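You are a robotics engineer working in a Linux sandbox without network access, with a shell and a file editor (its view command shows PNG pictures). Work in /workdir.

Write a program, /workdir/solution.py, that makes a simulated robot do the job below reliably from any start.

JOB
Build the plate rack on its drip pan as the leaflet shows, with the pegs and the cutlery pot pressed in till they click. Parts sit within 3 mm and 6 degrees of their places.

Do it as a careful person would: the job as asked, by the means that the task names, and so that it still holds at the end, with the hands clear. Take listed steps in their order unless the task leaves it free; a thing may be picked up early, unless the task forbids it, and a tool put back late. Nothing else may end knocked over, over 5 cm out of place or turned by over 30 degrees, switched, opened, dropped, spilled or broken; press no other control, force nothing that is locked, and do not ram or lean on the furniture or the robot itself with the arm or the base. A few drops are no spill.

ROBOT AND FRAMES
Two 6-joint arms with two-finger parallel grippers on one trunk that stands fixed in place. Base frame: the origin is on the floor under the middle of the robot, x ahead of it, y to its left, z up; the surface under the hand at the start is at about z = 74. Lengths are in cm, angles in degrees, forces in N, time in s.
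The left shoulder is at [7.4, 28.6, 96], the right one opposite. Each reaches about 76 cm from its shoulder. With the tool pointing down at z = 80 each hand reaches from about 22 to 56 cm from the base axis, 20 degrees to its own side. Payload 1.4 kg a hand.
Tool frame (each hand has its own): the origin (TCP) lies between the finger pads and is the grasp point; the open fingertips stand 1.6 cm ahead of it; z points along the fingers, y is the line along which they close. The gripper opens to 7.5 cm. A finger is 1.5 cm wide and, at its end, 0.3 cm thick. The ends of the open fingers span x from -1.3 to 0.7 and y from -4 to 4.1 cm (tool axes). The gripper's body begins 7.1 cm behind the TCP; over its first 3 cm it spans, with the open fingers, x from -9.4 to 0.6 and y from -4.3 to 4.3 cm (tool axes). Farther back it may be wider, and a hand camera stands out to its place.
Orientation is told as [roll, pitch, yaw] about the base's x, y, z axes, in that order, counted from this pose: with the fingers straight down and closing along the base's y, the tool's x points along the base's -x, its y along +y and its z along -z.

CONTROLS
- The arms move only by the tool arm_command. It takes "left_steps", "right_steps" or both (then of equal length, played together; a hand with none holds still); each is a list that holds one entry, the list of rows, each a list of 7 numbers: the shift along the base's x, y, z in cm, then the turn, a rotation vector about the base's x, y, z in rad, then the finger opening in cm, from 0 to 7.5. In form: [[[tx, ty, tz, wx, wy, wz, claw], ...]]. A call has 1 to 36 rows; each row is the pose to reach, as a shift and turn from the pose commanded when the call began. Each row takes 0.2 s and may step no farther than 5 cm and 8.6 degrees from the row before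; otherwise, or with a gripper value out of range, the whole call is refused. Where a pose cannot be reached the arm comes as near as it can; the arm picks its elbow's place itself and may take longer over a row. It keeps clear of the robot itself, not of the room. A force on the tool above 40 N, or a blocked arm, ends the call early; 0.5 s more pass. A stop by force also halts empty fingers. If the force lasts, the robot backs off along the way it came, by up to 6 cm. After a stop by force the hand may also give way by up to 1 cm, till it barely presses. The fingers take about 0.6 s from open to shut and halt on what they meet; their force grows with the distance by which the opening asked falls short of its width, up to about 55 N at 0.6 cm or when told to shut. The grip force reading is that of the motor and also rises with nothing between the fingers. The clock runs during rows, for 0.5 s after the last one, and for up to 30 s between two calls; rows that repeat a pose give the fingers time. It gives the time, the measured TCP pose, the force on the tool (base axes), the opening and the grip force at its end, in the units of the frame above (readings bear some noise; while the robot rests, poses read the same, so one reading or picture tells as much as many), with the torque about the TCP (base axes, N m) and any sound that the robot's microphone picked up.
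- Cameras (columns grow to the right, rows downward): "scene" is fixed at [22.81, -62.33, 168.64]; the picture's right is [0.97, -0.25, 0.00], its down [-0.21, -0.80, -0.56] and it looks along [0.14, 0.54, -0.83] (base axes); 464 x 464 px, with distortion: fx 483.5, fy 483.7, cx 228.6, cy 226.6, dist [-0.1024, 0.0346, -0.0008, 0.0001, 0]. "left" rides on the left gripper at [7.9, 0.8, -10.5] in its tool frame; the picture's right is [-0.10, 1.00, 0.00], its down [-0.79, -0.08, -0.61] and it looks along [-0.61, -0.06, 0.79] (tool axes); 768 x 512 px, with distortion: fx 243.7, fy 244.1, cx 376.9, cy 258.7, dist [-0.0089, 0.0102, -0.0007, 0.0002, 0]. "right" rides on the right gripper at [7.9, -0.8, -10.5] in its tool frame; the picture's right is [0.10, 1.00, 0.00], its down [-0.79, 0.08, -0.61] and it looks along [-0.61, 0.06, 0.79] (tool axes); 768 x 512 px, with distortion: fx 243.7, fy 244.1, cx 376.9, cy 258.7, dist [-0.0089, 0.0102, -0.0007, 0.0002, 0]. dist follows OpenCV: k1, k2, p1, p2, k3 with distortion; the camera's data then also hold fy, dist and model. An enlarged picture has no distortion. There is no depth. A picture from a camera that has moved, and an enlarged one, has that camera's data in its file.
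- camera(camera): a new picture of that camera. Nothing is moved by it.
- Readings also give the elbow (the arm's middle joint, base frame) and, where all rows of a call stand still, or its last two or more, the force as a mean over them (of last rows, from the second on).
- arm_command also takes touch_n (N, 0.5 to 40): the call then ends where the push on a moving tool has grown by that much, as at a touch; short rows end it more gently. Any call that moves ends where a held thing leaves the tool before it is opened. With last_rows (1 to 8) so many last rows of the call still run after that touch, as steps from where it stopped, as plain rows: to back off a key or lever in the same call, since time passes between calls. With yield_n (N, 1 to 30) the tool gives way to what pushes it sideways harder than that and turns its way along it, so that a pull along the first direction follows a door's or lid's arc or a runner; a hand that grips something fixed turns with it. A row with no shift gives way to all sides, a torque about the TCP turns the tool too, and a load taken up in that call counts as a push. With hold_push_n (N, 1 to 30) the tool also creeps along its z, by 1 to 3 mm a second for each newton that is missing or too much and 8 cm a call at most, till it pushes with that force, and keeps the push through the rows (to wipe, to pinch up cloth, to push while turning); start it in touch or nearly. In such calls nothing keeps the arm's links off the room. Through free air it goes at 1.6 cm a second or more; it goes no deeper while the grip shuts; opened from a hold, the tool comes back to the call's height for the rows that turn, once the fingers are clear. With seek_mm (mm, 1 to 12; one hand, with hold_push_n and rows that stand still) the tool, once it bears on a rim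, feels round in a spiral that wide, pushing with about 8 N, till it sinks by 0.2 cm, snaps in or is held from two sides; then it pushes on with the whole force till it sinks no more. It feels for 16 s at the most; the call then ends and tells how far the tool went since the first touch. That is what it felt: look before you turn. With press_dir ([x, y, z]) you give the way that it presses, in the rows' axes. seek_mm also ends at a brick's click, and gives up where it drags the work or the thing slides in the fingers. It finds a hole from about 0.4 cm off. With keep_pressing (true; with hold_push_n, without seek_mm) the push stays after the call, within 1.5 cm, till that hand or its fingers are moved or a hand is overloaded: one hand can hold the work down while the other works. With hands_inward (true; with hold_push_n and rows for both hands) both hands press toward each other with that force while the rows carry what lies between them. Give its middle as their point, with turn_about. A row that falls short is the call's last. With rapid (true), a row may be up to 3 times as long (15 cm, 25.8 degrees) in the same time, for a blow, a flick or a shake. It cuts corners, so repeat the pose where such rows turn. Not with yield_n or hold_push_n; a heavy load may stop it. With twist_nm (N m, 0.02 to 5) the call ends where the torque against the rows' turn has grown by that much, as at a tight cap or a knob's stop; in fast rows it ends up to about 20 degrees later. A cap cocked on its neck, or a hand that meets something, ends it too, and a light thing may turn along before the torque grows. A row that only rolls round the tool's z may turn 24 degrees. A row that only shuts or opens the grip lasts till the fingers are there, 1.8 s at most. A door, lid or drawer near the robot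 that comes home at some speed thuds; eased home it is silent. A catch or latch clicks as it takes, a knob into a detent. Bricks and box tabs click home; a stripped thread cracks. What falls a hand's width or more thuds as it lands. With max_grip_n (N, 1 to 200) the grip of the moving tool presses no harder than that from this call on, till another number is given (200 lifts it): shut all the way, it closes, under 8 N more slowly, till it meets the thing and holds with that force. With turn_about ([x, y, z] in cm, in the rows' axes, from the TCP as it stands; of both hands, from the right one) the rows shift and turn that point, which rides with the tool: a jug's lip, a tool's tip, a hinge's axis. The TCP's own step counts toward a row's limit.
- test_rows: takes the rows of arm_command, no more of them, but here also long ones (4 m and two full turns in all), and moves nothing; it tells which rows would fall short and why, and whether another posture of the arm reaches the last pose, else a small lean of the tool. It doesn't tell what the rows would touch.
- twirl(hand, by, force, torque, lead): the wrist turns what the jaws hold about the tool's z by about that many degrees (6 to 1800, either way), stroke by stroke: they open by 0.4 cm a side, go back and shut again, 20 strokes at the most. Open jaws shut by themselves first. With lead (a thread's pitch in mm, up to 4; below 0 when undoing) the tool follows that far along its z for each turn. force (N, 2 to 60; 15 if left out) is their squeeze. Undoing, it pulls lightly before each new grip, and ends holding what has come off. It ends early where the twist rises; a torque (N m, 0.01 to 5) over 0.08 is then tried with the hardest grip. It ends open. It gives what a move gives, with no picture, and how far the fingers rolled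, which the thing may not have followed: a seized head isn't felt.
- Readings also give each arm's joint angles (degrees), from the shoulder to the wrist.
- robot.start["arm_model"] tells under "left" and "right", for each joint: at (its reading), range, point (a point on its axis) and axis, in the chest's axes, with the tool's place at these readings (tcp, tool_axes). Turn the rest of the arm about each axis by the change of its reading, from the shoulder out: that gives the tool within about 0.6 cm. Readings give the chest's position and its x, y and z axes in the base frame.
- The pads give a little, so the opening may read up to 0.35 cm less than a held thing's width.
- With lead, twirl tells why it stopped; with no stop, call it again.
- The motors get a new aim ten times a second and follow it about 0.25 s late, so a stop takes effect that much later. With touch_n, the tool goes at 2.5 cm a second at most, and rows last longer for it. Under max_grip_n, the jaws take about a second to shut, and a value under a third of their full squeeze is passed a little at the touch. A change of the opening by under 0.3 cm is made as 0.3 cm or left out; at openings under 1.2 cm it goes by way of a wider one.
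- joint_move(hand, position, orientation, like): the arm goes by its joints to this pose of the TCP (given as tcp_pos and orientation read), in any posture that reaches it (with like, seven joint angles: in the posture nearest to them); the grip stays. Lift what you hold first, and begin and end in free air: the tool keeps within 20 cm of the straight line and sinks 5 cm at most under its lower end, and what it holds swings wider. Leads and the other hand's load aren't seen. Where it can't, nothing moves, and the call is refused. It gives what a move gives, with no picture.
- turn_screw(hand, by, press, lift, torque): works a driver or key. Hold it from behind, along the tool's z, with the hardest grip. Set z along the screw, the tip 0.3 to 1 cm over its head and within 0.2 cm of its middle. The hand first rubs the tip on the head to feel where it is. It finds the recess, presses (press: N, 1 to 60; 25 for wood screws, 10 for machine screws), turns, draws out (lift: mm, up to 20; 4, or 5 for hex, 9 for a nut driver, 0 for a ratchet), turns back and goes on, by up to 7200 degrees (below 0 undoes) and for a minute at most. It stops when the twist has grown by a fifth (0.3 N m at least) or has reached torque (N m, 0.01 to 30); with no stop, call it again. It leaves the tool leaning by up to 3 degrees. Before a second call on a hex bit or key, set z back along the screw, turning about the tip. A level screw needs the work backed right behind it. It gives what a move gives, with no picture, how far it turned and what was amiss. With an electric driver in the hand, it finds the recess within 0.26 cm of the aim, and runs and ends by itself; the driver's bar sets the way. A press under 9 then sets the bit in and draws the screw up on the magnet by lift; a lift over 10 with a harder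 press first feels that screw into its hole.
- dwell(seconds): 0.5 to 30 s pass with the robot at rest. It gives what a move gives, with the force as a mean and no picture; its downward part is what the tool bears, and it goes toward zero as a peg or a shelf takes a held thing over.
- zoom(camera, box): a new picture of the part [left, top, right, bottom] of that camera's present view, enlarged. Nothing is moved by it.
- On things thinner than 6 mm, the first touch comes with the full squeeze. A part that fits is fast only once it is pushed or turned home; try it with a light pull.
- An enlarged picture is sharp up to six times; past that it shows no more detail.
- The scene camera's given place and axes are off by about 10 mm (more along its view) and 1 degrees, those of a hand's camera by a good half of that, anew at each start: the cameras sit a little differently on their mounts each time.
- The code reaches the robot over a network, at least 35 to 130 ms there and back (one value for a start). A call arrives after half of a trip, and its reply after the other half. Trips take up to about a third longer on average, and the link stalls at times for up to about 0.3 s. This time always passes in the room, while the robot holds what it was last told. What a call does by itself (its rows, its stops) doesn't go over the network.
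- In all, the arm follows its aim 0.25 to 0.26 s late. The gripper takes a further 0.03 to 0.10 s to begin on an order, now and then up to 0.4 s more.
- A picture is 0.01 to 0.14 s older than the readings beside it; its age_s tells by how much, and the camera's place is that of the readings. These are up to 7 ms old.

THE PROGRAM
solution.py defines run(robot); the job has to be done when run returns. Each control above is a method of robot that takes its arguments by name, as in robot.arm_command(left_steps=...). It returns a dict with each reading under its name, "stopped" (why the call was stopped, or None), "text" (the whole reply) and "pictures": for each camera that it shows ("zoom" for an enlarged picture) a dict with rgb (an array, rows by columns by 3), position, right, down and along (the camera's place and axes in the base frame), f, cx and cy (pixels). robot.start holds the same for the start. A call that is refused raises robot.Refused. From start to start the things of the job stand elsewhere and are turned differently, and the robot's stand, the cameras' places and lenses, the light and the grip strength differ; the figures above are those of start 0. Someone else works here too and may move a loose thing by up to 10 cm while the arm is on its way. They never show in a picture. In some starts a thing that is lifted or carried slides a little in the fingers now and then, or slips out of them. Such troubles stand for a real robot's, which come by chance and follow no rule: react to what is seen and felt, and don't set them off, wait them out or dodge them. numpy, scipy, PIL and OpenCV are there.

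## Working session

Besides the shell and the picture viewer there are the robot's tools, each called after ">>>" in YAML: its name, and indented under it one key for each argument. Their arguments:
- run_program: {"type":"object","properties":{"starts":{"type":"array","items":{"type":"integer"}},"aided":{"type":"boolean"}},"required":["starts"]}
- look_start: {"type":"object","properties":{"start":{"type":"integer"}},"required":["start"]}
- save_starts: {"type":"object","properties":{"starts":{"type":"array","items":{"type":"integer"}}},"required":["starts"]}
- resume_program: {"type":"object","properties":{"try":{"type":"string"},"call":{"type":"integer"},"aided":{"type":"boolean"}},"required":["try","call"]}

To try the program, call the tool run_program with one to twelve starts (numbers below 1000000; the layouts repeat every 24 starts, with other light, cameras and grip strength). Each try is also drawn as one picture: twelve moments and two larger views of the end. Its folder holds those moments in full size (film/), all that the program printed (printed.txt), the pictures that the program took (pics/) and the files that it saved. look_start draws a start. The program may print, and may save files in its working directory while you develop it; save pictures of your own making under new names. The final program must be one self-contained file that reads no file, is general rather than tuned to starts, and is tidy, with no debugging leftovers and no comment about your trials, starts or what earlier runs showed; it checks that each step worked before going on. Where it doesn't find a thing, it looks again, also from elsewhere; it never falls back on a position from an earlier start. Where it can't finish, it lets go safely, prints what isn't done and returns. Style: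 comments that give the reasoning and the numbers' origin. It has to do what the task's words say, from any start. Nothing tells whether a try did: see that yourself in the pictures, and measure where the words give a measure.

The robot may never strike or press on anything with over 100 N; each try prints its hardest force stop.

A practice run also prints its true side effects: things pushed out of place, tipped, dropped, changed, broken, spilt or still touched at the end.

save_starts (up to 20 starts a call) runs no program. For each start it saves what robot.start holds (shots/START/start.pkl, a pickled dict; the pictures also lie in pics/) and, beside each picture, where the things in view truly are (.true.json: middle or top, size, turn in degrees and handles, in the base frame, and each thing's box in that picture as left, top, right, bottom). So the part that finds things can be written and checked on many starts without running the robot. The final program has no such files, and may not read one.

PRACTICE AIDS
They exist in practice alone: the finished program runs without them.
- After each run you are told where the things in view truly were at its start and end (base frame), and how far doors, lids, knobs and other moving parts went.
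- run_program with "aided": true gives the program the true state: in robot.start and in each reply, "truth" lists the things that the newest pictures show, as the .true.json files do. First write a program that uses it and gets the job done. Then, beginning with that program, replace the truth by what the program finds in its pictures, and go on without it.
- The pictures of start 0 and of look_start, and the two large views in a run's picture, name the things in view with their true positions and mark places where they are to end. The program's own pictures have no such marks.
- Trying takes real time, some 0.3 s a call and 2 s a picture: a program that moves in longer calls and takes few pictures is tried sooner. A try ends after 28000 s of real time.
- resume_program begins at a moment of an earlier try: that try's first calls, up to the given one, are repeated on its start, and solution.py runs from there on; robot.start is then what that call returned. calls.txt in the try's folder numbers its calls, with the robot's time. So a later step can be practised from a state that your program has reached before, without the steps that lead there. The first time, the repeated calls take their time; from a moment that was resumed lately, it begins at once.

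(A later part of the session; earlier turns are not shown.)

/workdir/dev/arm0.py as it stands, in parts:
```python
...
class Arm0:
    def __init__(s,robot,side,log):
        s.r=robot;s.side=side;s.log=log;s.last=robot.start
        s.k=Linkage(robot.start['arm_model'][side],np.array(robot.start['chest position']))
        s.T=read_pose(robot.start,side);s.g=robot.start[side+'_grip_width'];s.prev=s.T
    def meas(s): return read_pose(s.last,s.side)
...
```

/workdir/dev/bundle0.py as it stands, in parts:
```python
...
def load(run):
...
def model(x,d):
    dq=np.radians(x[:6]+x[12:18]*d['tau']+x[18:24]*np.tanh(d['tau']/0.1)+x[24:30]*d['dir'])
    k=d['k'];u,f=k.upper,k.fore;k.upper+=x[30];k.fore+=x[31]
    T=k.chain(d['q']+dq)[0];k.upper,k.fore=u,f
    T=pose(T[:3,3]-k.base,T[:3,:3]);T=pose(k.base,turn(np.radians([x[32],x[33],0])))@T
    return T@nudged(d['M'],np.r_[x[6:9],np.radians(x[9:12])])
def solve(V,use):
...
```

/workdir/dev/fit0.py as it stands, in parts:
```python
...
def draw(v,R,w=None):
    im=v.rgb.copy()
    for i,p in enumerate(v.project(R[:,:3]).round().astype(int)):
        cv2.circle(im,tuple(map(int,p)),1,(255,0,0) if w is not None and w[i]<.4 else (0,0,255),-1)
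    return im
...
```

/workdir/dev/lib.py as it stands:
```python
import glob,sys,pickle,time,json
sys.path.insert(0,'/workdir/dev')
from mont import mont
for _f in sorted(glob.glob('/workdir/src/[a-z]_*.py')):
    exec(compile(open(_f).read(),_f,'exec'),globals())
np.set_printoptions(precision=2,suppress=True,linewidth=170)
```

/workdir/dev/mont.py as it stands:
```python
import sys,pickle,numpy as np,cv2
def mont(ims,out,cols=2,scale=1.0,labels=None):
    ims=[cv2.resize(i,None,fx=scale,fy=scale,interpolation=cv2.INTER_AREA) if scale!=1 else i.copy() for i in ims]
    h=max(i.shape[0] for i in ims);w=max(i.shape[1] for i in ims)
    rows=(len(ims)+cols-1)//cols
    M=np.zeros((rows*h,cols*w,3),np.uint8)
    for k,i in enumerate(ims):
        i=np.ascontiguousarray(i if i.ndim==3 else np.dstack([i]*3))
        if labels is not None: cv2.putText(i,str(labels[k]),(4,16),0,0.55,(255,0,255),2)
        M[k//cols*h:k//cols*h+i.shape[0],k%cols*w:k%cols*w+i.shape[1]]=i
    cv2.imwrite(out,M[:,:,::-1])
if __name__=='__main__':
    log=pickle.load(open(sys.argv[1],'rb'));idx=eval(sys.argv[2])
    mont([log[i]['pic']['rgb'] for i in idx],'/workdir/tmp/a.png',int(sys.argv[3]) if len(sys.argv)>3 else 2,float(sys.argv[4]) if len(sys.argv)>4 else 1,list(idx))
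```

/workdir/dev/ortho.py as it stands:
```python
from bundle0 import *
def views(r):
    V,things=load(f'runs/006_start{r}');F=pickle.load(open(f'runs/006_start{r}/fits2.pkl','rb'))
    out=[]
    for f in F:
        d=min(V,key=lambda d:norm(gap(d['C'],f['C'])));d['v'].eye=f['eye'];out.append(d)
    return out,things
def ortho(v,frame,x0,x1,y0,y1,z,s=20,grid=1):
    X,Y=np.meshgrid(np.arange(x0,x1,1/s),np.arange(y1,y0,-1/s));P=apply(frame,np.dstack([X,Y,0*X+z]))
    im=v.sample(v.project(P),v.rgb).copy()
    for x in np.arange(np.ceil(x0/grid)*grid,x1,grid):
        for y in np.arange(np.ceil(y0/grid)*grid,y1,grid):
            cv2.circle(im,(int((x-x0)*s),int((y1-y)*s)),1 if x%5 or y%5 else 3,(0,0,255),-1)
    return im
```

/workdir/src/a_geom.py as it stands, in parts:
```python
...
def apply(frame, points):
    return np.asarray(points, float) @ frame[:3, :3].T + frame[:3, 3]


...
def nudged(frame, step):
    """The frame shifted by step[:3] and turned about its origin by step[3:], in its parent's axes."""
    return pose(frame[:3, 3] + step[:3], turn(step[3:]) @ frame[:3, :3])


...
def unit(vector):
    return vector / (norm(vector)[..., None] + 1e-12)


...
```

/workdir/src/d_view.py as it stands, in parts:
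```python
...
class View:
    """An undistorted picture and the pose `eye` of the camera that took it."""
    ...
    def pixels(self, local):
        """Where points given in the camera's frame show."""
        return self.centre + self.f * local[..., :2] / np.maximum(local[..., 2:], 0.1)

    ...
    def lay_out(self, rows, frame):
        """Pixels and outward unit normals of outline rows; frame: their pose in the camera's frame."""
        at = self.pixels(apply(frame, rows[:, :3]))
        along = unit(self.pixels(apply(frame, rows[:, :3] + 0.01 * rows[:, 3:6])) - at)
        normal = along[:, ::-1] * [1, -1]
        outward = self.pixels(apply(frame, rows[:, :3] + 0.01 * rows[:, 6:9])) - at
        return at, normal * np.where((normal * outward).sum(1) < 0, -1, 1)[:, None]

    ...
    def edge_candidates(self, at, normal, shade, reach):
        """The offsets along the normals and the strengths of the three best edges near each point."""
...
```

View /workdir/tmp/a.png

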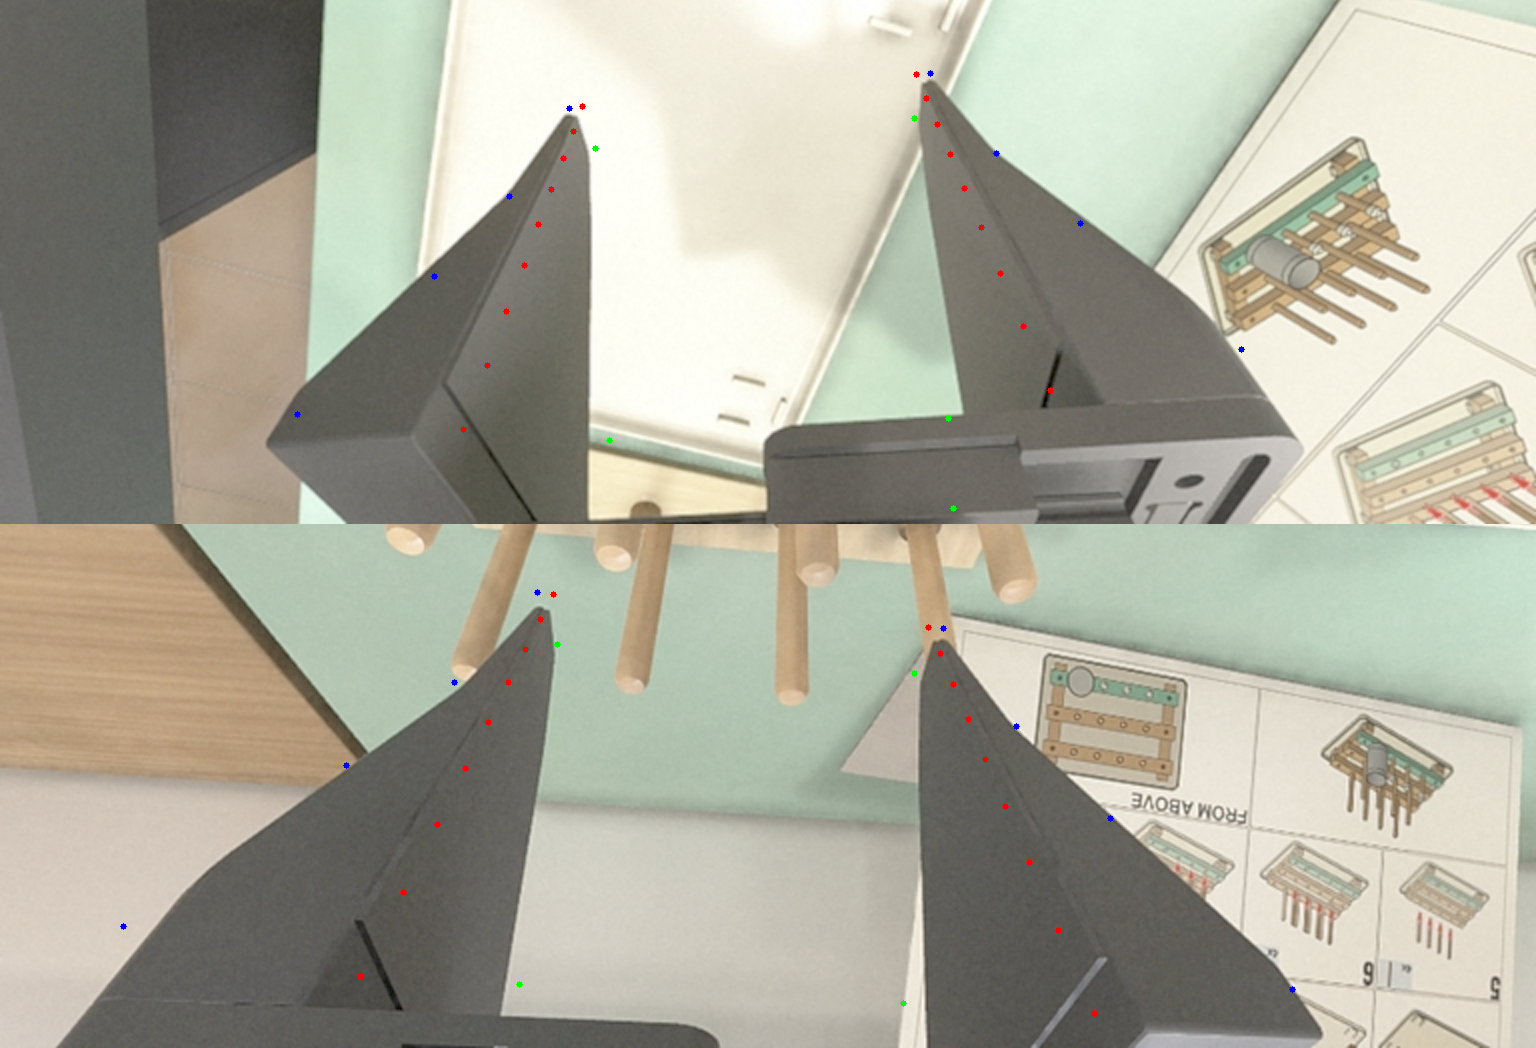

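```bash
cd /workdir; cat > tmp/t.py <<'E'
import sys;sys.path.insert(0,'dev')
from ortho import *
D=[]
for r in(0,1,4,8):
    V,things=views(r);X=pickle.load(open(f'runs/006_start{r}/fits.pkl','rb'))[2]
    for side in('left','right'):
        W=[d for d in V if d['side']==side];x=X[side];M=nudged(W[0]['M'],np.r_[x[6:9],np.radians(x[9:12])])
        im=np.median([d['v'].rgb for d in W],0).astype(np.uint8);v=W[0]['v']
        v=View(dict(rgb=im,f=v.f,cx=v.centre[0]+.33,cy=v.centre[1]+.33),M);D.append((v,M,W[0]['read'][side+'_grip_width'],side))
pickle.dump([(v.rgb,v.f,v.centre,M,g,s) for v,M,g,s in D],open('tmp/fing.pkl','wb'))
ZS=[0,-1.5,-3.5,-5]
def rows(p,g):
    R=[]
    for s in(-1,1):
        pts=[(-5.2+p[0],p[7],-3.2),(-0.55+p[1],p[7],p[8]),(0.6,p[7],p[8]),(0.6,p[2],p[8])]+[(0.6,p[3+i],z) for i,z in enumerate(ZS)]
        pts=np.array(pts)+[0,g/2,0];pts[:,1]*=s
        for k,(a,b) in enumerate(zip(pts,pts[1:])):
            n=[14,3,1,5,5,6,4][k];t=(np.arange(n)+.5)/n
            if k==0: t=.25+.75*t
            out=[(0,-s,0),(0,-s,1),(0,0,1)][k] if k<3 else (0,s,0)
            R.append(np.c_[a+(b-a)*t[:,None],np.tile(np.r_[unit(b-a),out,1],(n,1))])
    return np.vstack(R)
p0=np.array([0,0,.3,.5,.8,1.5,2.1,0,1.6]);x=np.r_[p0,np.zeros(6*len(D))]
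for it in range(5):
    obs=[]
    for i,(v,M,g,_) in enumerate(D):
        R=rows(x[:9],g);at,n=v.lay_out(R,inv(nudged(M,x[9+6*i:15+6*i])));off,st=v.edge_candidates(at,n,R[:,9],12 if it<2 else 5);obs.append((at+n*off[:,:1],n,st[:,0]>.6))
    def res(x):
        out=[(x[:9]-p0)/.3]
        for i,(v,M,g,_) in enumerate(D):
            m=x[9+6*i:15+6*i];uv,n,w=obs[i];out+=[((v.pixels(apply(inv(nudged(M,m)),rows(x[:9],g)[:,:3]))-uv)*n).sum(1)*w,m/[.15,.15,.15,.005,.005,.005]]
        return np.concatenate(out)
    s=least_squares(res,x,loss='soft_l1');x=s.x;print(x[:9],np.sqrt(np.mean(s.fun**2)))
print(x[9:].reshape(-1,6)*[1,1,1,57,57,57])
ims=[]
for i in(0,3,4,7):
    v,M,g,_=D[i];v.eye=nudged(M,x[9+6*i:15+6*i]);ims.append(draw(v,rows(x[:9],g))[260:,150:620])
mont(ims,'tmp/a.png',2,1.5)
E
python tmp/t.py
```

```text
Traceback (most recent call last):
  File "/workdir/tmp/t.py", line 9, in <module>
    v=View(dict(rgb=im,f=v.f,cx=v.centre[0]+.33,cy=v.centre[1]+.33),M);D.append((v,M,W[0]['read'][side+'_grip_width'],side))
                                                                                     ~~~~^^^^^^^^
KeyError: 'read'
```

View /workdir/tmp/a.png

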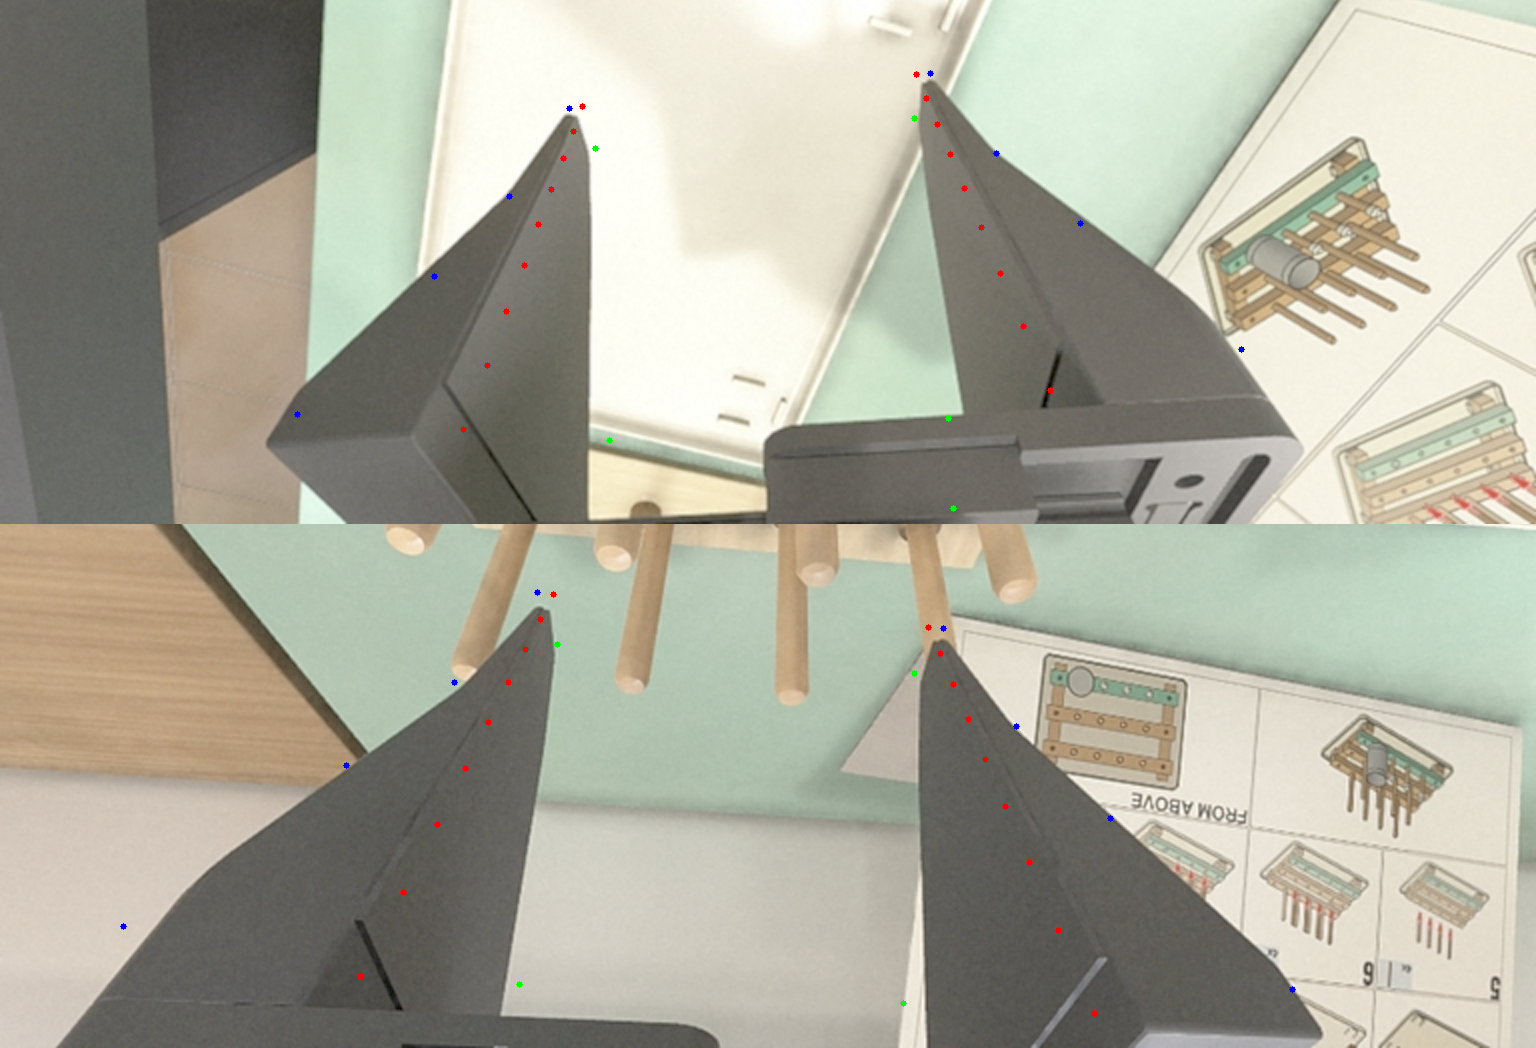

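```bash
cd /workdir; sed -i "s/W\[0\]\['read'\]\[side+'_grip_width'\]/7.5/" tmp/t.py; python tmp/t.py
```

```text
[ 1.42 -0.18  0.24  0.49  0.77  1.62  2.25  0.01  1.23] 0.47987668182832127
[ 1.3  -0.12  0.26  0.47  0.75  1.59  2.22  0.    1.21] 0.3443667022580933
[ 1.29 -0.1   0.25  0.47  0.75  1.59  2.22  0.    1.21] 0.34910078720166093
[ 1.29 -0.09  0.25  0.47  0.75  1.59  2.22 -0.    1.21] 0.3500947182001168
[ 1.29 -0.09  0.25  0.47  0.75  1.59  2.22 -0.    1.21] 0.34993539297869364
[[ 0.02 -0.13 -0.04  0.51 -0.03 -0.17]
 [ 0.05  0.07 -0.31 -0.21 -0.13 -0.02]
 [-0.19  0.05  0.08  0.22  0.25 -0.09]
 [ 0.04  0.01 -0.2   0.   -0.02 -0.14]
 [ 0.05 -0.    0.07  0.01  0.08  0.07]
 [-0.02 -0.02 -0.01 -0.03  0.01 -0.21]
 [-0.17  0.02  0.09  0.13  0.26  0.05]
 [ 0.06 -0.04  0.03 -0.2  -0.1   0.16]]
```

```bash
cd /workdir; mkdir -p dev/old; cp -r src dev/old/src0; mv dev/{arm0,base,bundle0,bundle1,fit0,model1,ortho}.py dev/old/; sed 's#/workdir/src/#/workdir/dev/old/src0/#' dev/lib.py > dev/old/lib.py; cp dev/mont.py dev/old/
cat > src/a_geom.py <<'E'
import itertools
import math

import cv2
import numpy as np
from scipy import ndimage
from scipy.linalg import block_diag
from scipy.spatial.transform import Rotation

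# ---------------------------------------------------------------------------------------------
# Poses are 4 x 4 matrices (cm). A step is a shift and a rotation vector (rad), six numbers.
# ---------------------------------------------------------------------------------------------

UP = np.array([0.0, 0.0, 1.0])
FINGERS_DOWN = np.diag([-1.0, 1.0, -1.0])  # the tool's axes at orientation [0, 0, 0]


def pose(position=(0, 0, 0), rotation=None):
    out = np.eye(4)
    out[:3, 3] = position
    if rotation is not None:
        out[:3, :3] = rotation
    return out


def turn(vector):
    return cv2.Rodrigues(np.array(vector, float))[0]


def yawed(degrees):
    return turn([0, 0, math.radians(degrees)])


def yaw_of(vector):
    return math.degrees(math.atan2(vector[1], vector[0]))


def wrap(degrees, period=360):
    return (degrees + period / 2) % period - period / 2


def norm(vector):
    return np.linalg.norm(vector, axis=-1)


def unit(vector):
    return vector / (norm(vector)[..., None] + 1e-12)


def angle_between(a, b):
    return math.degrees(math.atan2(norm(np.cross(a, b)), np.dot(a, b)))


def inv(frame):
    return pose(-frame[:3, :3].T @ frame[:3, 3], frame[:3, :3].T)


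def apply(frame, points):
    return np.asarray(points, float) @ frame[:3, :3].T + frame[:3, 3]


def raised(frame, height):
    return pose(height * UP) @ frame


def nudged(frame, step):
    """The frame shifted and turned about its own origin, in its parent's axes."""
    return pose(frame[:3, 3] + step[:3], turn(step[3:]) @ frame[:3, :3])


def gap(frame, start):
    """The step that nudged() needs to get from start to frame."""
    return np.r_[frame[:3, 3] - start[:3, 3], Rotation.from_matrix(frame[:3, :3] @ start[:3, :3].T).as_rotvec()]


def aligned(frame, axis, direction):
    """The frame turned the shortest way till its axis number `axis` has this direction."""
    pivot = unit(np.cross(frame[:3, axis], direction))
    return nudged(frame, np.r_[0, 0, 0, pivot * math.radians(angle_between(frame[:3, axis], direction))])


def carried(lever):
    """The matrix that takes a small step of a rigid body at one point to the point `lever` away."""
    out = np.eye(6)
    out[:3, 3:] = np.cross(np.eye(3), lever).T
    return out


def in_axes(frame):
    """The matrix that takes a step from the frame's axes to its parent's."""
    return block_diag(frame[:3, :3], frame[:3, :3])


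def spread(shift, degrees):
    """Covariance of a step from its standard deviations, one for all axes or one for each."""
    return np.diag(np.r_[np.broadcast_to(shift, 3), np.radians(np.broadcast_to(degrees, 3))] ** 2)


def tool_pose(position, heading, lean):
    """Fingers closing level, the camera looking toward `heading`, and the fingers swung from
    straight down toward that heading by `lean` (degrees)."""
    return pose(position, yawed(heading) @ turn([0, -math.radians(lean), 0]) @ FINGERS_DOWN)
E
cat > src/b_kin.py <<'E'


# ---------------------------------------------------------------------------------------------
# Arm kinematics
# ---------------------------------------------------------------------------------------------

class Linkage:
    """One arm in closed form, sized from robot.start["arm_model"]. Its methods also take stacks.

    Joint vectors (rad) are alike for both arms: azimuth, shoulder, elbow, wrist pitch, wrist
    swing and roll, the last two being zero with the camera on the robot's side of the hand."""

    def __init__(self, model, chest):
        point = np.array(model["point"]) + chest
        axis = np.array(model["axis"])
        tcp, tool_z = np.array(model["tcp"]) + chest, -axis[6] * np.sign(axis[6][2])
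        self.base = np.r_[point[0][:2], point[1][2]]
        self.offset = norm(point[1] - self.base)
        self.upper, self.fore = norm(point[3] - point[1]), norm(point[4] - point[3])
        wrist = point[5] + axis[5] * ((point[4] - point[5]) @ axis[5])
        self.neck = norm(wrist - point[4])
        self.length = (tcp - wrist) @ tool_z
        self.crank = norm(tcp - wrist - self.length * tool_z)
        self.kink = math.radians(model["at"][3] - angle_between(point[3] - point[1], point[4] - point[3]))
        self.limits = np.radians(np.delete(model["range"], 2, axis=0))
        self.limits[0] = np.sort(self.limits[0] * axis[0][2])
        self.limits[2, 0] = max(self.limits[2, 0], self.kink + 0.15)  # a straight elbow is no use
        self.limits[4] -= math.pi / 2

    def chain(self, q):
        """The tool's pose, and a point on and the direction of each joint's axis."""
        q = np.moveaxis(q, -1, 0)[..., None]
        out = np.cos(q[0]) * [1, 0, 0] + np.sin(q[0]) * [0, 1, 0]
        side = np.cos(q[0]) * [0, 1, 0] - np.sin(q[0]) * [1, 0, 0]

        def along(angle):
            return out * np.sin(angle) + UP * np.cos(angle)

        shoulder = self.base + self.offset * out
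        elbow = shoulder + self.upper * along(q[1])
        pitch = elbow + self.fore * along(q[1] + q[2] - self.kink)
        neck, hinge = along(q[1] + q[2] + q[3]), along(q[1] + q[2] + q[3] - math.pi / 2)
        wrist = pitch + self.neck * neck
        z = neck * np.cos(q[4]) + side * np.sin(q[4])
        unrolled = side * np.cos(q[4]) - neck * np.sin(q[4])
        x = -hinge * np.cos(q[5]) + unrolled * np.sin(q[5])
        y = unrolled * np.cos(q[5]) + hinge * np.sin(q[5])
        tool = np.tile(np.eye(4), z.shape[:-1] + (1, 1))
        tool[..., :3, :] = np.stack([x, y, z, wrist + self.length * z + self.crank * x], -1)
        return (tool, np.stack([self.base + 0 * z, shoulder, elbow, pitch, wrist, wrist], -2),
                np.stack([UP + 0 * z, side, side, side, hinge, z], -2))

    def joints(self, tool):
        """The joint vector with the elbow up that gives this pose; the elbow is straight if none does."""
        x, y, z, tcp = np.moveaxis(tool[..., :3, :], -1, 0)
        wrist = tcp - self.length * z - self.crank * x - self.base
        out = unit(wrist * [1, 1, 0])
        neck = np.arctan2((z * out).sum(-1), z[..., 2]) % math.tau
        swing = np.arcsin(np.clip(out[..., 0] * z[..., 1] - out[..., 1] * z[..., 0], -1, 1))
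        far = norm(wrist[..., :2]) - self.offset - self.neck * np.sin(neck)
        high = wrist[..., 2] - self.neck * np.cos(neck)
        bend = np.arccos(np.clip((far ** 2 + high ** 2 - self.upper ** 2 - self.fore ** 2)
                                 / (2 * self.upper * self.fore), -1, 1))
        shoulder = np.arctan2(far, high) - np.arctan2(self.fore * np.sin(bend), self.upper + self.fore * np.cos(bend))
        hinge = UP * np.sin(neck)[..., None] - out * np.cos(neck)[..., None]
        roll = np.arctan2((y * hinge).sum(-1), -(x * hinge).sum(-1))
        elbow = bend + self.kink
        return np.stack([np.arctan2(out[..., 1], out[..., 0]), shoulder, elbow, neck - shoulder - elbow, swing, roll], -1)

    def slack(self, q):
        """Degrees to the nearest joint limit."""
        return np.degrees(np.minimum(q - self.limits[:, 0], self.limits[:, 1] - q).min(-1))

    def jacobian(self, q):
        """The tool's step for a turn of each joint."""
        tool, points, axes = self.chain(q)
        return np.c_[np.cross(axes, tool[:3, 3] - points), axes].T

    def weight_torques(self, q):
        """N m on each joint, from rough masses (kg): only their run over the postures matters."""
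        tool, points, axes = self.chain(q)
        roll_axis = points[..., 5, :] + 5.5 * tool[..., :3, 2]
        loads = [(1.0, points[..., 1:3, :].mean(-2), 1), (0.5, points[..., 2, :], 1),
                 (0.7, points[..., 2:4, :].mean(-2), 2), (0.35, points[..., 3, :], 2), (0.5, points[..., 4, :], 3),
                 (0.95, roll_axis + 0.6 * tool[..., :3, 0], 5)]
        return sum((np.cross(at[..., None, :] - points, -0.0981 * mass * UP) * axes).sum(-1) * (np.arange(6) <= last)
                   for mass, at, last in loads)
E
python - <<'E'
import sys;sys.path.insert(0,'dev')
exec(open('src/a_geom.py').read());exec(open('src/b_kin.py').read())
import pickle
st=pickle.load(open('shots/0/start.pkl','rb'))
for s in('left','right'):
    k=Linkage(st['arm_model'][s],np.array(st['chest position']));print({a:np.round(b,2) for a,b in vars(k).items() if a!='limits'},np.degrees(k.limits).round().tolist())
q=np.random.rand(5,6)*.5+[0,0,1.2,.6,0,0];print(abs(k.joints(k.chain(q)[0])-q).max(),abs(k.joints(k.chain(q[0])[0])-q[0]).max(),k.weight_torques(q[0]),k.weight_torques(q).shape)
d=np.random.randn(6)*1e-4;print(gap(k.chain(q[0]+d)[0],k.chain(q[0])[0])-k.jacobian(q[0])@d)
l=np.array([1,2,3.]);print(carried(l)@d-np.r_[d[:3]+np.cross(d[3:],l),d[3:]])
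E
```

```text
{'base': array([ 5.98, 30.  , 96.01]), 'offset': np.float64(2.0), 'upper': np.float64(26.4), 'fore': np.float64(25.22), 'neck': np.float64(7.4), 'length': np.float64(16.63), 'crank': np.float64(4.41), 'kink': np.float64(0.24)} [[-173.0, 148.0], [-88.0, 118.0], [22.0, 175.0], [-88.0, 88.0], [-88.0, 88.0], [-118.0, 118.0]]
{'base': array([  5.98, -30.  ,  96.01]), 'offset': np.float64(1.99), 'upper': np.float64(26.4), 'fore': np.float64(25.22), 'neck': np.float64(7.4), 'length': np.float64(16.63), 'crank': np.float64(4.4), 'kink': np.float64(0.24)} [[-148.0, 173.0], [-88.0, 118.0], [22.0, 175.0], [-88.0, 88.0], [-88.0, 88.0], [-118.0, 118.0]]
1.709743457922741e-14 1.709743457922741e-14 [ 0.          7.35159195  6.34558238  1.05638162 -0.04680771 -0.01340594] (5, 6)
[-1.07751102e-06 -9.51485884e-07  1.09183544e-06 -3.84268292e-08
 -1.98245960e-08  9.80680088e-09]
[ 0.00000000e+00 -5.42101086e-20  0.00000000e+00  0.00000000e+00
  0.00000000e+00  0.00000000e+00]
```

```bash
cd /workdir; cat > tmp/t.py <<'E'
import sys;sys.path.insert(0,'dev/old')
from ortho import *
V,things=views(1)
S=pose([53.5,-10.2,74],yawed(-88.8))
ims=[]
for i in(49,46,28,47):
    v=V[i]['v'];print(apply(inv(S),v.eye[:3,3]));ims.append(ortho(v,S,-7,13,-30,-16,0.8+2.8,36))
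mont(ims,'tmp/a.png',2)
E
python tmp/t.py
```

```text
[-14.86 -17.81  26.18]
[  0.91 -22.52  27.27]
[-15.94 -25.28  24.63]
[ -5.01 -12.5   25.96]
```

View /workdir/tmp/a.png

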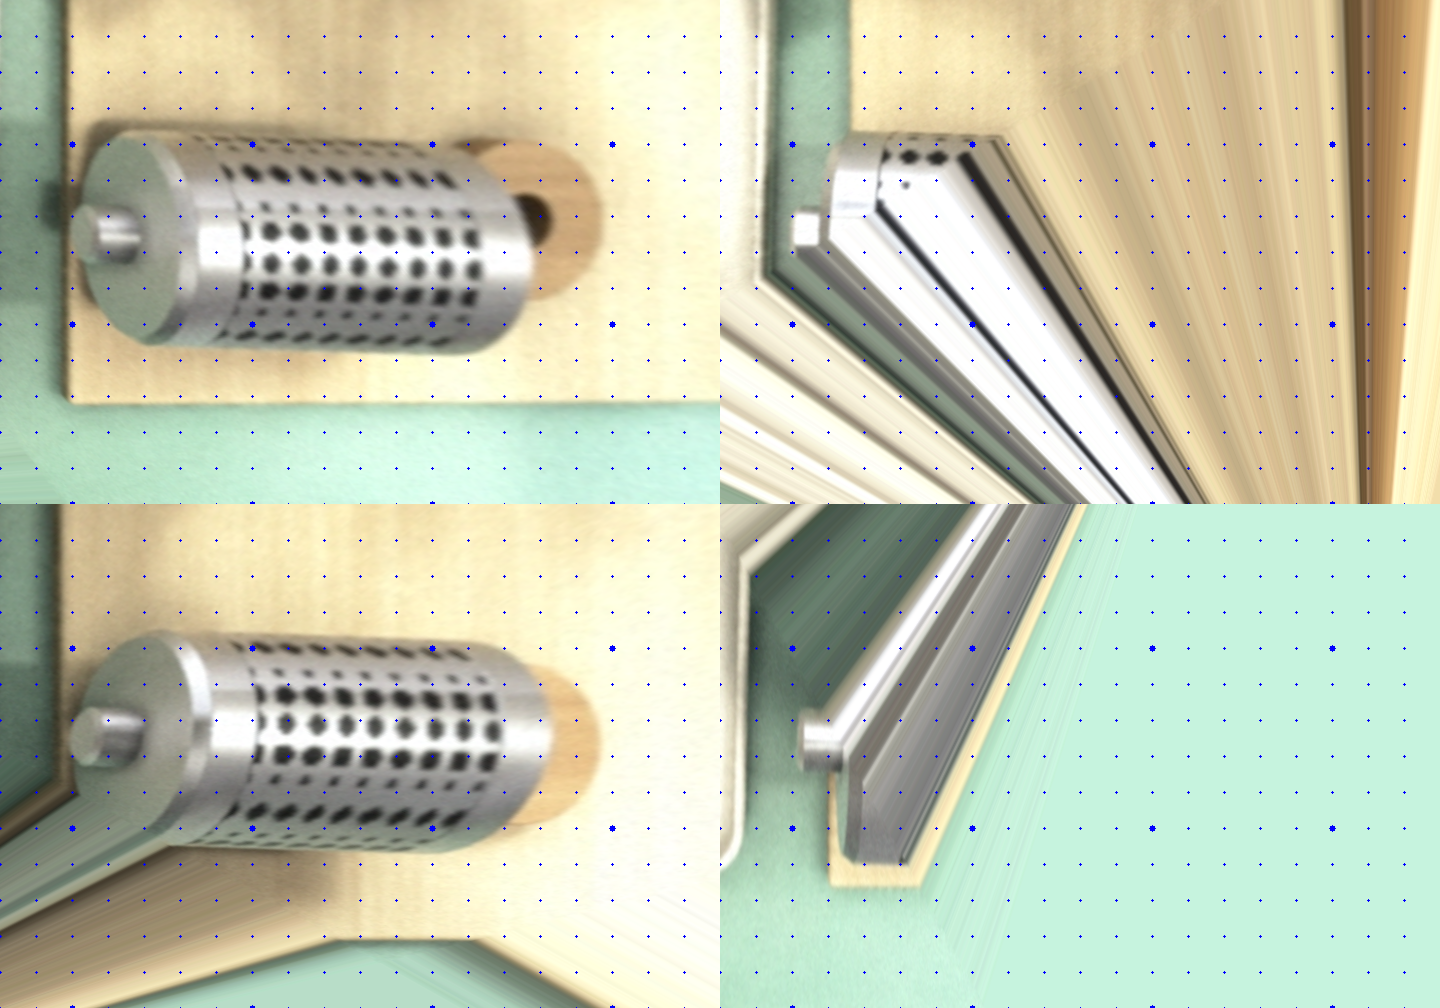

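```bash
cd /workdir
cat > src/c_shapes.py <<'E'


# ---------------------------------------------------------------------------------------------
# The kit. Sizes (cm) are measured on enlarged hand-camera pictures. A part's frame has z up as
# the part sits in the rack, x along its length, and its origin in the face that it rests on.
# ---------------------------------------------------------------------------------------------

TABLE_Z = 74.0
BOARD = np.array([25.9, 31.9, 0.8])      # the two boards that the kit is laid out on
PAN_HALF, PAN_RIM, PAN_FLOOR, PAN_CORNER = np.array([15.83, 11.13]), 1.37, 0.3, 1.6
FOOT = np.array([18.9, 2.32, 2.1])
PIN_X, PIN_RADIUS, PIN_HEIGHT = (-6.8, 0.0, 6.8), 0.43, 1.6
RAIL = np.array([28.0, 2.8, 1.78])
PIN_HOLE_X, PEG_HOLE_X, HOLE_RADIUS, POT_HOLE_RADIUS = 12.0, (-7.5, -2.5, 2.5, 7.5), 0.47, 0.83
PEG_RADIUS, CAP_RADIUS, CAP_HEIGHT, TENON_RADIUS, TENON = 0.65, 0.85, 1.1, 0.43, 1.3
PEG_HEIGHT = {"long peg": 10.4, "short peg": 6.3}
POT_RADIUS, POT_HEIGHT, STUB_RADIUS, STUB = 2.95, 9.0, 0.8, 1.4
COLLAR_RADIUS, COLLAR_TOP = 0.95, 2.2
RING_AT, RING_RADIUS, RING_TOP = (0.0, -10.0), 2.3, 2.2
STAND_SLOTS = ([("long peg", (x, y)) for y in (12.5, 6.25) for x in (-9, -3, 3, 9)]
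               + [("short peg", (x, 0)) for x in (-9, -3, 3)])


def stroke(points, outward, shade=0, mark=0, spacing=0.4):
    """Outline rows along a run of points: point, tangent, outward direction, shade and mark.

    shade is +1 where the inside is darker, -1 where it is lighter and 0 where that is open.
    mark is 1 on the features that tell a part from its neighbours and from shadows."""
    points = np.asarray(points, float)
    run = np.r_[0, np.cumsum(norm(np.diff(points, axis=0)))]
    count = max(2, round(run[-1] / spacing))
    at = (np.arange(count) + 0.5) * run[-1] / count
    piece = np.searchsorted(run, at) - 1
    tangent = unit(np.diff(points, axis=0))[piece]
    outward = np.cross(tangent, UP) if outward is None else np.tile(outward, (count, 1))
    return np.c_[points[piece] + tangent * (at - run[piece])[:, None], tangent, outward, np.tile([shade, mark], (count, 1))]


def circle(x, y, z, radius, shade=0, mark=1):
    angle = np.linspace(0, math.tau, max(14, int(radius * 16)), endpoint=False)
    outward = np.c_[np.cos(angle), np.sin(angle), 0 * angle]
    return np.c_[[x, y, z] + radius * outward, np.cross(UP, outward), outward, np.tile([shade, mark], (len(angle), 1))]


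class Shape:
    """Boxes (middle, size), upright rods (x, y, bottom, top, radius) and lines that show on them."""

    def __init__(self, boxes=(), rods=(), lines=(), plain=()):
        self.boxes, self.rods, self.lines, self.plain = list(boxes), list(rods), list(lines), list(plain)
        solids = [(*middle, *np.divide(size, 2), 0) for middle, size in self.boxes + self.plain]
        solids += [(x, y, (low + high) / 2, r, r, (high - low) / 2, 1) for x, y, low, high, r in self.rods]
        solids = np.reshape(solids, (-1, 7))
        self.middles, self.halves, self.round = solids[:, :3], solids[:, 3:6], solids[:, 6] > 0

    def bearing(self, other, x, y, z):
        """This shape with another one, made of rods and lines, standing on it."""
        rods = [np.add(rod, (x, y, z, z, 0)) for rod in other.rods]
        lines = [rows + np.r_[x, y, z, np.zeros(8)] for rows in other.lines]
        return Shape(self.boxes, self.rods + rods, self.lines + lines, self.plain)

    def outline(self, eye):
        """The rows of all edges that face the eye."""
        rows = list(self.lines)
        for middle, half in zip(self.middles[:len(self.boxes)], self.halves):
            for axis, a, b in ((0, 1, 2), (1, 2, 0), (2, 0, 1)):
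                for sa, sb in itertools.product((-1, 1), repeat=2):
                    if half[axis] > 0.5 and (sa * (eye - middle)[a] > half[a] or sb * (eye - middle)[b] > half[b]):
                        corner, run = np.zeros(3), np.zeros(3)
                        corner[[a, b]], run[axis] = (sa, sb), half[axis] - 0.1
                        rows.append(stroke([middle + corner * half - run, middle + corner * half + run], corner))
        for x, y, low, high, radius in self.rods:
            toward = math.atan2(eye[1] - y, eye[0] - x)
            aside = math.acos(radius / max(radius, math.hypot(eye[0] - x, eye[1] - y)))
            for angle in (toward - aside, toward + aside):
                outward = np.array([math.cos(angle), math.sin(angle), 0])
                ends = [[x, y, low + 0.15], [x, y, high - 0.15]] + radius * outward
                rows.append(stroke(ends, outward, mark=high - low < 2, spacing=min(0.4, (high - low) / 6)))
        return np.vstack(rows)

    def hides(self, points, eye, shrink=0.06):
        """Which of the points lie behind one of the solids, shrunk a little, as seen from the eye."""
        start, ray, half = points[:, None] - self.middles, (eye - points)[:, None] + 1e-9, self.halves - shrink
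        near, far = (-half - start) / ray, (half - start) / ray
        enter, leave = np.minimum(near, far).max(-1), np.maximum(near, far).min(-1)
        closest = -(start * ray)[..., :2].sum(-1) / (ray ** 2)[..., :2].sum(-1)
        closest = np.clip(closest, np.maximum(enter, 0), leave)
        through = ~self.round | (norm((start + closest[..., None] * ray)[..., :2]) < half[:, 0])
        return ((enter < leave) & (leave > 0) & (enter < 1) & through).any(1)


def block(size):
    return (0, 0, size[2] / 2), size


def pan_shape():
    angle = np.linspace(0, math.tau, 32, endpoint=False) + math.pi / 32
    way = np.c_[np.cos(angle), np.sin(angle)]
    rim = np.c_[(PAN_HALF - PAN_CORNER) * np.sign(way) + PAN_CORNER * way, np.full(32, PAN_RIM)]
    walls = [block([*2 * PAN_HALF, PAN_FLOOR])]
    for sign in (-1, 1):
        walls.append(((sign * (PAN_HALF[0] - 0.3), 0, 0.65), (0.5, 2 * PAN_HALF[1] - 1, 1.3)))
        walls.append(((0, sign * (PAN_HALF[1] - 0.3), 0.65), (2 * PAN_HALF[0] - 1, 0.5, 1.3)))
    return Shape(lines=[stroke(np.r_[rim, rim[:1]], None, shade=-1, mark=1)], plain=walls)


def rail_shape(last_radius):
    holes = [(x, HOLE_RADIUS) for x in (-PIN_HOLE_X, PIN_HOLE_X) + PEG_HOLE_X[:3]] + [(PEG_HOLE_X[3], last_radius)]
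    return Shape([block(RAIL)], lines=[circle(x, 0, RAIL[2], radius, shade=1) for x, radius in holes])


def peg_shape(height, cap):
    rods = [(0, 0, -TENON, 0, TENON_RADIUS), (0, 0, 0, height - cap, PEG_RADIUS)]
    lines = [circle(0, 0, -TENON + 0.15, TENON_RADIUS), circle(0, 0, 0.05, PEG_RADIUS)]
    if cap:
        rods.append((0, 0, height - cap, height, CAP_RADIUS))
    return Shape(rods=rods, lines=lines + [circle(0, 0, height - 0.15, CAP_RADIUS if cap else PEG_RADIUS)])


def stand_shape(slots):
    """The peg board with its collars, the pot's ring, and pegs in the given slots."""
    shape = Shape([block(BOARD)],
                  [(x, y, BOARD[2], COLLAR_TOP, COLLAR_RADIUS) for _, (x, y) in STAND_SLOTS]
                  + [(*RING_AT, BOARD[2], RING_TOP, RING_RADIUS)],
                  [circle(x, y, BOARD[2], COLLAR_RADIUS, shade=1) for _, (x, y) in STAND_SLOTS]
                  + [circle(*RING_AT, RING_TOP, RING_RADIUS)])
    for kind, (x, y) in slots:
        shape = shape.bearing(SHAPES[kind], x, y, COLLAR_TOP)
    return shape


SHAPES = {
    "pan": pan_shape(),
    "board": Shape([block(BOARD)]),
    "foot": Shape([block(FOOT)], [(x, 0, FOOT[2], FOOT[2] + PIN_HEIGHT, PIN_RADIUS) for x in PIN_X],
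                  [circle(x, 0, FOOT[2] + PIN_HEIGHT - 0.17, PIN_RADIUS) for x in PIN_X]),
    "plain rail": rail_shape(HOLE_RADIUS),
    "green rail": rail_shape(POT_HOLE_RADIUS),
    "long peg": peg_shape(PEG_HEIGHT["long peg"], 0),
    "short peg": peg_shape(PEG_HEIGHT["short peg"], CAP_HEIGHT),
    "pot": Shape(rods=[(0, 0, -STUB, 0, STUB_RADIUS), (0, 0, 0.2, POT_HEIGHT, POT_RADIUS)],
                 lines=[circle(0, 0, -STUB + 0.15, STUB_RADIUS), circle(0, 0, 0.3, POT_RADIUS, mark=0),
                        circle(0, 0, 0, POT_RADIUS - 0.3, mark=0), circle(0, 0, POT_HEIGHT, POT_RADIUS, mark=0)]),
}
SHAPES["stand"] = stand_shape(STAND_SLOTS)

# A finger's silhouette as the hand camera sees it (tool axes, y from the finger's inner face):
# down the back edge, across the tip and up the outer front edge.
FINGER = np.array([(-3.1, 0, -2.1), (-0.64, 0, 1.21), (0.6, 0, 1.21), (0.6, 0.25, 1.21), (0.6, 0.47, 0),
                   (0.6, 0.75, -1.5), (0.6, 1.59, -3.5)])


def finger_outline(opening):
    sides = [(FINGER + [0, opening / 2, 0]) * [1, sign, 1] for sign in (-1, 1)]
    return np.vstack([stroke(side[part], np.multiply(outward, [1, sign, 1]), shade=1, mark=1, spacing=0.2)
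                      for side, sign in zip(sides, (-1, 1))
                      for part, outward in ((slice(0, 3), (0, -1, 0)), (slice(2, 4), (0, 0, 1)), (slice(3, 7), (0, 1, 0)))])
E
cat > src/d_view.py <<'E'


# ---------------------------------------------------------------------------------------------
# Pictures, and fitting outlines to their edges
# ---------------------------------------------------------------------------------------------

EDGE_BINS = 8          # directions that edges are sorted into
EDGE_WORTH = 40        # the errors along an outline are alike, so it counts as this many points at most
DICE = np.random.default_rng(0)


def camera_pose(picture):
    axes = np.column_stack([picture["right"], picture["down"], picture["along"]])
    return pose(picture["position"], Rotation.from_matrix(axes).as_matrix())


class Fit:
    """How a part lies in a picture: the step from where it was expected, that step's covariance,
    and the shares of its whole outline and of its marks that met an edge."""

    def __init__(self, step, cov, support, marks, score):
        self.step, self.cov, self.support, self.marks, self.score = step, cov, support, marks, score


class View:
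    """An enlarged (hence undistorted) picture and the pose `eye` of the camera that took it."""

    def __init__(self, picture, eye):
        self.rgb, self.eye = np.ascontiguousarray(picture["rgb"], np.uint8), eye
        self.f, self.centre = float(picture["f"]), np.array([picture["cx"], picture["cy"]], float) - 0.33
        self.size = np.array(self.rgb.shape[1::-1])
        # Hue counts more than lightness, because shadows draw edges in lightness alone.
        lab = cv2.cvtColor(self.rgb.astype(np.float32) / 255, cv2.COLOR_RGB2Lab) * np.float32([1, 1.5, 1.5])
        self.lab = cv2.GaussianBlur(lab, (0, 0), 0.9)
        grain = max(0.1, float(np.median(norm(self.lab[::4, 2::4] - self.lab[::4, :-2:4]))) / 2)
        self.faint = 2.5 * grain + 0.3  # the contrast at which an edge counts half
        self.covered = np.zeros(self.rgb.shape[:2], np.uint8)
        self.maps = {}

    def pixels(self, local):
        """Where points given in the camera's frame show."""
        return self.centre + self.f * local[..., :2] / np.maximum(local[..., 2:], 0.1)

    def project(self, points):
        return self.pixels(apply(inv(self.eye), points))

    def on_level(self, pixels, z):
        """The points at height z that show at these pixels."""
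        flat = (np.asarray(pixels, float) - self.centre) / self.f
        ray = np.concatenate([flat, np.ones_like(flat[..., :1])], -1) @ self.eye[:3, :3].T
        return self.eye[:3, 3] + ray * ((z - self.eye[2, 3]) / np.minimum(ray[..., 2:], -1e-3))

    def cover_gripper(self, mount, opening, margin):
        """Mask the fingers and the palm; mount is the camera's pose in the tool's frame."""
        finger = np.r_[FINGER, [(0.6, 2.7, -6.3), (0.6, 0, -6.3), (-7, 0, -4.3)]] + [0, opening / 2, 0]
        palm = [(0.8, y, z) for y in (-5, 5) for z in (-5.3, -9)]
        self.covered[:] = 0
        for part in (finger, finger * [1, -1, 1], palm):
            corners = apply(inv(mount), part)
            corners = np.concatenate([corners + [dx, dy, 0] for dx in (-margin, margin) for dy in (-margin, margin)])
            cv2.fillConvexPoly(self.covered, cv2.convexHull(self.pixels(corners).astype(np.int32)), 1)

    def shows(self, pixels, margin=3):
        inside = ((pixels >= margin) & (pixels < self.size - 1 - margin)).all(-1)
        at = np.where(inside[..., None], pixels, 0).astype(int)
        return inside & (self.covered[at[..., 1], at[..., 0]] == 0)

    def sample(self, pixels, image):
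        flat = pixels.reshape(len(pixels), -1, 2).astype(np.float32)
        values = cv2.remap(image, flat, None, cv2.INTER_LINEAR, borderMode=cv2.BORDER_REPLICATE)
        return values.reshape(pixels.shape[:-1] + values.shape[2:])

    def lay_out(self, rows, frame):
        """For outline rows of a part at this pose: their pixels, outward normals, pixels per cm,
        and the pixels' shift with a step of the part."""
        seen = inv(self.eye) @ frame
        local = apply(seen, rows[:, :3])
        at, depth = self.pixels(local), np.maximum(local[:, 2:], 0.1)
        normal = unit(self.pixels(local + 0.01 * rows[:, 3:6] @ seen[:3, :3].T) - at)[:, ::-1] * [1, -1]
        outward = self.pixels(local + 0.01 * rows[:, 6:9] @ seen[:3, :3].T) - at
        normal *= np.where((normal * outward).sum(1) < 0, -1, 1)[:, None]
        shift = (self.eye[:3, :2].T - (local[:, :2] / depth)[..., None] * self.eye[:3, 2]) * (self.f / depth)[..., None]
        lever = rows[:, :3] @ frame[:3, :3].T
        return at, normal, self.f / depth[:, 0], np.concatenate([shift, np.cross(lever[:, None], shift)], -1)

    def edge_maps(self, reach):
        """At half size, for each direction: how good an edge there is within `reach` pixels."""
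        if not self.maps:
            small = cv2.resize(self.lab, None, fx=0.5, fy=0.5, interpolation=cv2.INTER_AREA)
            gx, gy = cv2.Sobel(small, -1, 1, 0, scale=1 / 12), cv2.Sobel(small, -1, 0, 1, scale=1 / 12)
            xx, xy, yy = (gx * gx).sum(2), (gx * gy).sum(2), (gy * gy).sum(2)
            angles = np.arange(EDGE_BINS) * math.pi / EDGE_BINS
            across = np.sqrt(np.abs([c * c * xx + 2 * c * s * xy + s * s * yy
                                     for c, s in zip(np.cos(angles).tolist(), np.sin(angles).tolist())]))
            contrast = np.maximum(0, across - 1.5 * np.roll(across, EDGE_BINS // 2, 0))
            self.maps[0] = contrast / (contrast + self.faint) * (self.covered[::2, ::2] == 0)
        if reach not in self.maps:
            disc = cv2.getStructuringElement(cv2.MORPH_ELLIPSE, (2 * (reach // 3) + 1,) * 2)
            self.maps[reach] = np.array([cv2.GaussianBlur(cv2.dilate(layer, disc), (0, 0), reach / 5)
                                         for layer in self.maps[0]])
        return self.maps[reach]

    def search(self, rows, frame, prior):
        """The step, drawn from the prior covariance, that lays the outline best on the edges.
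        Many are tried on blurred edges, then the best are varied on ever sharper ones."""
        rows = rows[::len(rows) // 160 + 1]
        at, normal, _, shift = self.lay_out(rows, frame)
        stiffness, root = np.einsum("nij,nik->jk", shift, shift) / len(rows), np.linalg.cholesky(prior)
        widths = np.sqrt(np.abs(np.linalg.eigvalsh(root.T @ stiffness @ root)))
        if widths.max() < 1.5:
            return np.zeros(6)
        bins = np.round(np.arctan2(normal[:, 1], normal[:, 0]) * EDGE_BINS / math.pi).astype(int) % EDGE_BINS
        reach = next((r for r in (2, 4, 8) if np.maximum(1, 3 * widths / r).prod() < 3000), 16)
        count = int(min(6000, 100 + 2 * np.maximum(1, 3 * widths / reach).prod()))
        steps, weights = 1.3 * DICE.standard_normal((count, 6)) @ root.T, 1 + rows[:, 10]
        steps[0] = 0
        while True:
            maps = self.edge_maps(reach)
            x, y = ((at[:, k] + steps @ shift[:, k].T + 0.5).clip(0, self.size[k] - 1).astype(int) // 2 for k in (0, 1))
            score = maps[bins, y, x] @ weights / weights.sum()
            score -= 0.002 * (np.linalg.solve(root, steps.T) ** 2).sum(0)
            best = steps[np.argsort(-score)[:30]]
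            if reach == 1:
                return best[0]
            reach //= 2
            near = np.linalg.cholesky(np.linalg.inv(np.linalg.inv(prior) + stiffness / (0.7 * reach) ** 2))
            steps = np.r_[best, np.repeat(best, 30, 0) + DICE.standard_normal((900, 6)) @ near.T]

    def edges_near(self, at, normal, shade, reach):
        """The offsets along the normals and the strengths (0 to 1) of the three best edges near each point."""
        offsets = np.arange(-reach - 2, reach + 3)
        across = at[:, None] + offsets[:, None] * normal[:, None]
        aside = np.array([-1.2, 0, 1.2])[:, None] * (normal[:, ::-1] * [1, -1])[:, None]
        profile = self.sample(across[:, :, None] + aside[:, None], self.lab).mean(2)
        slope = (profile[:, 2:] - profile[:, :-2]) / 2
        contrast = np.where(shade[:, None] == 0, norm(slope), np.maximum(1e-3, slope[..., 0] * shade[:, None]))
        before, middle, after = contrast[:, :-2], contrast[:, 1:-1], contrast[:, 2:]
        peak = middle / (middle + self.faint) * ((middle > before) & (middle >= after) & self.shows(across[:, 2:-2]))
        exact = offsets[2:-2] + 0.5 * (after - before) / np.maximum(2 * middle - before - after, 1e-6)
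        best = np.argsort(-peak, axis=1)[:, :3]
        peak = np.take_along_axis(peak, best, 1)
        return np.take_along_axis(exact, best, 1) * (peak > 0), peak * (peak > 0.3)

    def fit(self, outline, frame, prior):
        """Fit a part that is expected at `frame`; outline(frame) gives its visible rows."""
        rows = outline(frame)
        if len(rows) < 15:
            return None
        step, doubt = self.search(rows, frame, prior), np.linalg.inv(prior)
        for reach in (6, 3):
            rows = outline(nudged(frame, step))
            if len(rows) < 15:
                return None
            at, normal, scale, shift = self.lay_out(rows, nudged(frame, step))
            slope = np.einsum("ni,nij->nj", normal, shift)
            noise = np.hypot(0.5, 0.02 * scale)  # half a pixel, and 0.2 mm for the shapes' bevels
            offsets, strengths = self.edges_near(at, normal, rows[:, 9], round(reach * np.median(noise)) + 1)
            share, start = min(1.0, EDGE_WORTH / len(rows)), step
            for blur in np.geomspace(reach / 2, 1, 5):
                miss = (offsets - (slope @ (step - start))[:, None]) / (blur * noise[:, None])
                weight = strengths ** 2 * np.exp(-0.5 * miss ** 2)
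                weight *= share / (weight.sum(1, keepdims=True) + 0.05)
                scaled = slope / (blur * noise[:, None])
                cov = np.linalg.inv(doubt + scaled.T @ (scaled * weight.sum(1)[:, None]))
                step = step + cov @ (scaled.T @ (weight * miss).sum(1) - doubt @ step)
        met, marks = (strengths * np.exp(-0.5 * (miss / 1.5) ** 2)).max(1), rows[:, 10] > 0
        return Fit(step, cov, met.mean(), met[marks].mean() if marks.sum() > 8 else met.mean(), met @ (1 + marks))
E
```

```text
(no output)
```

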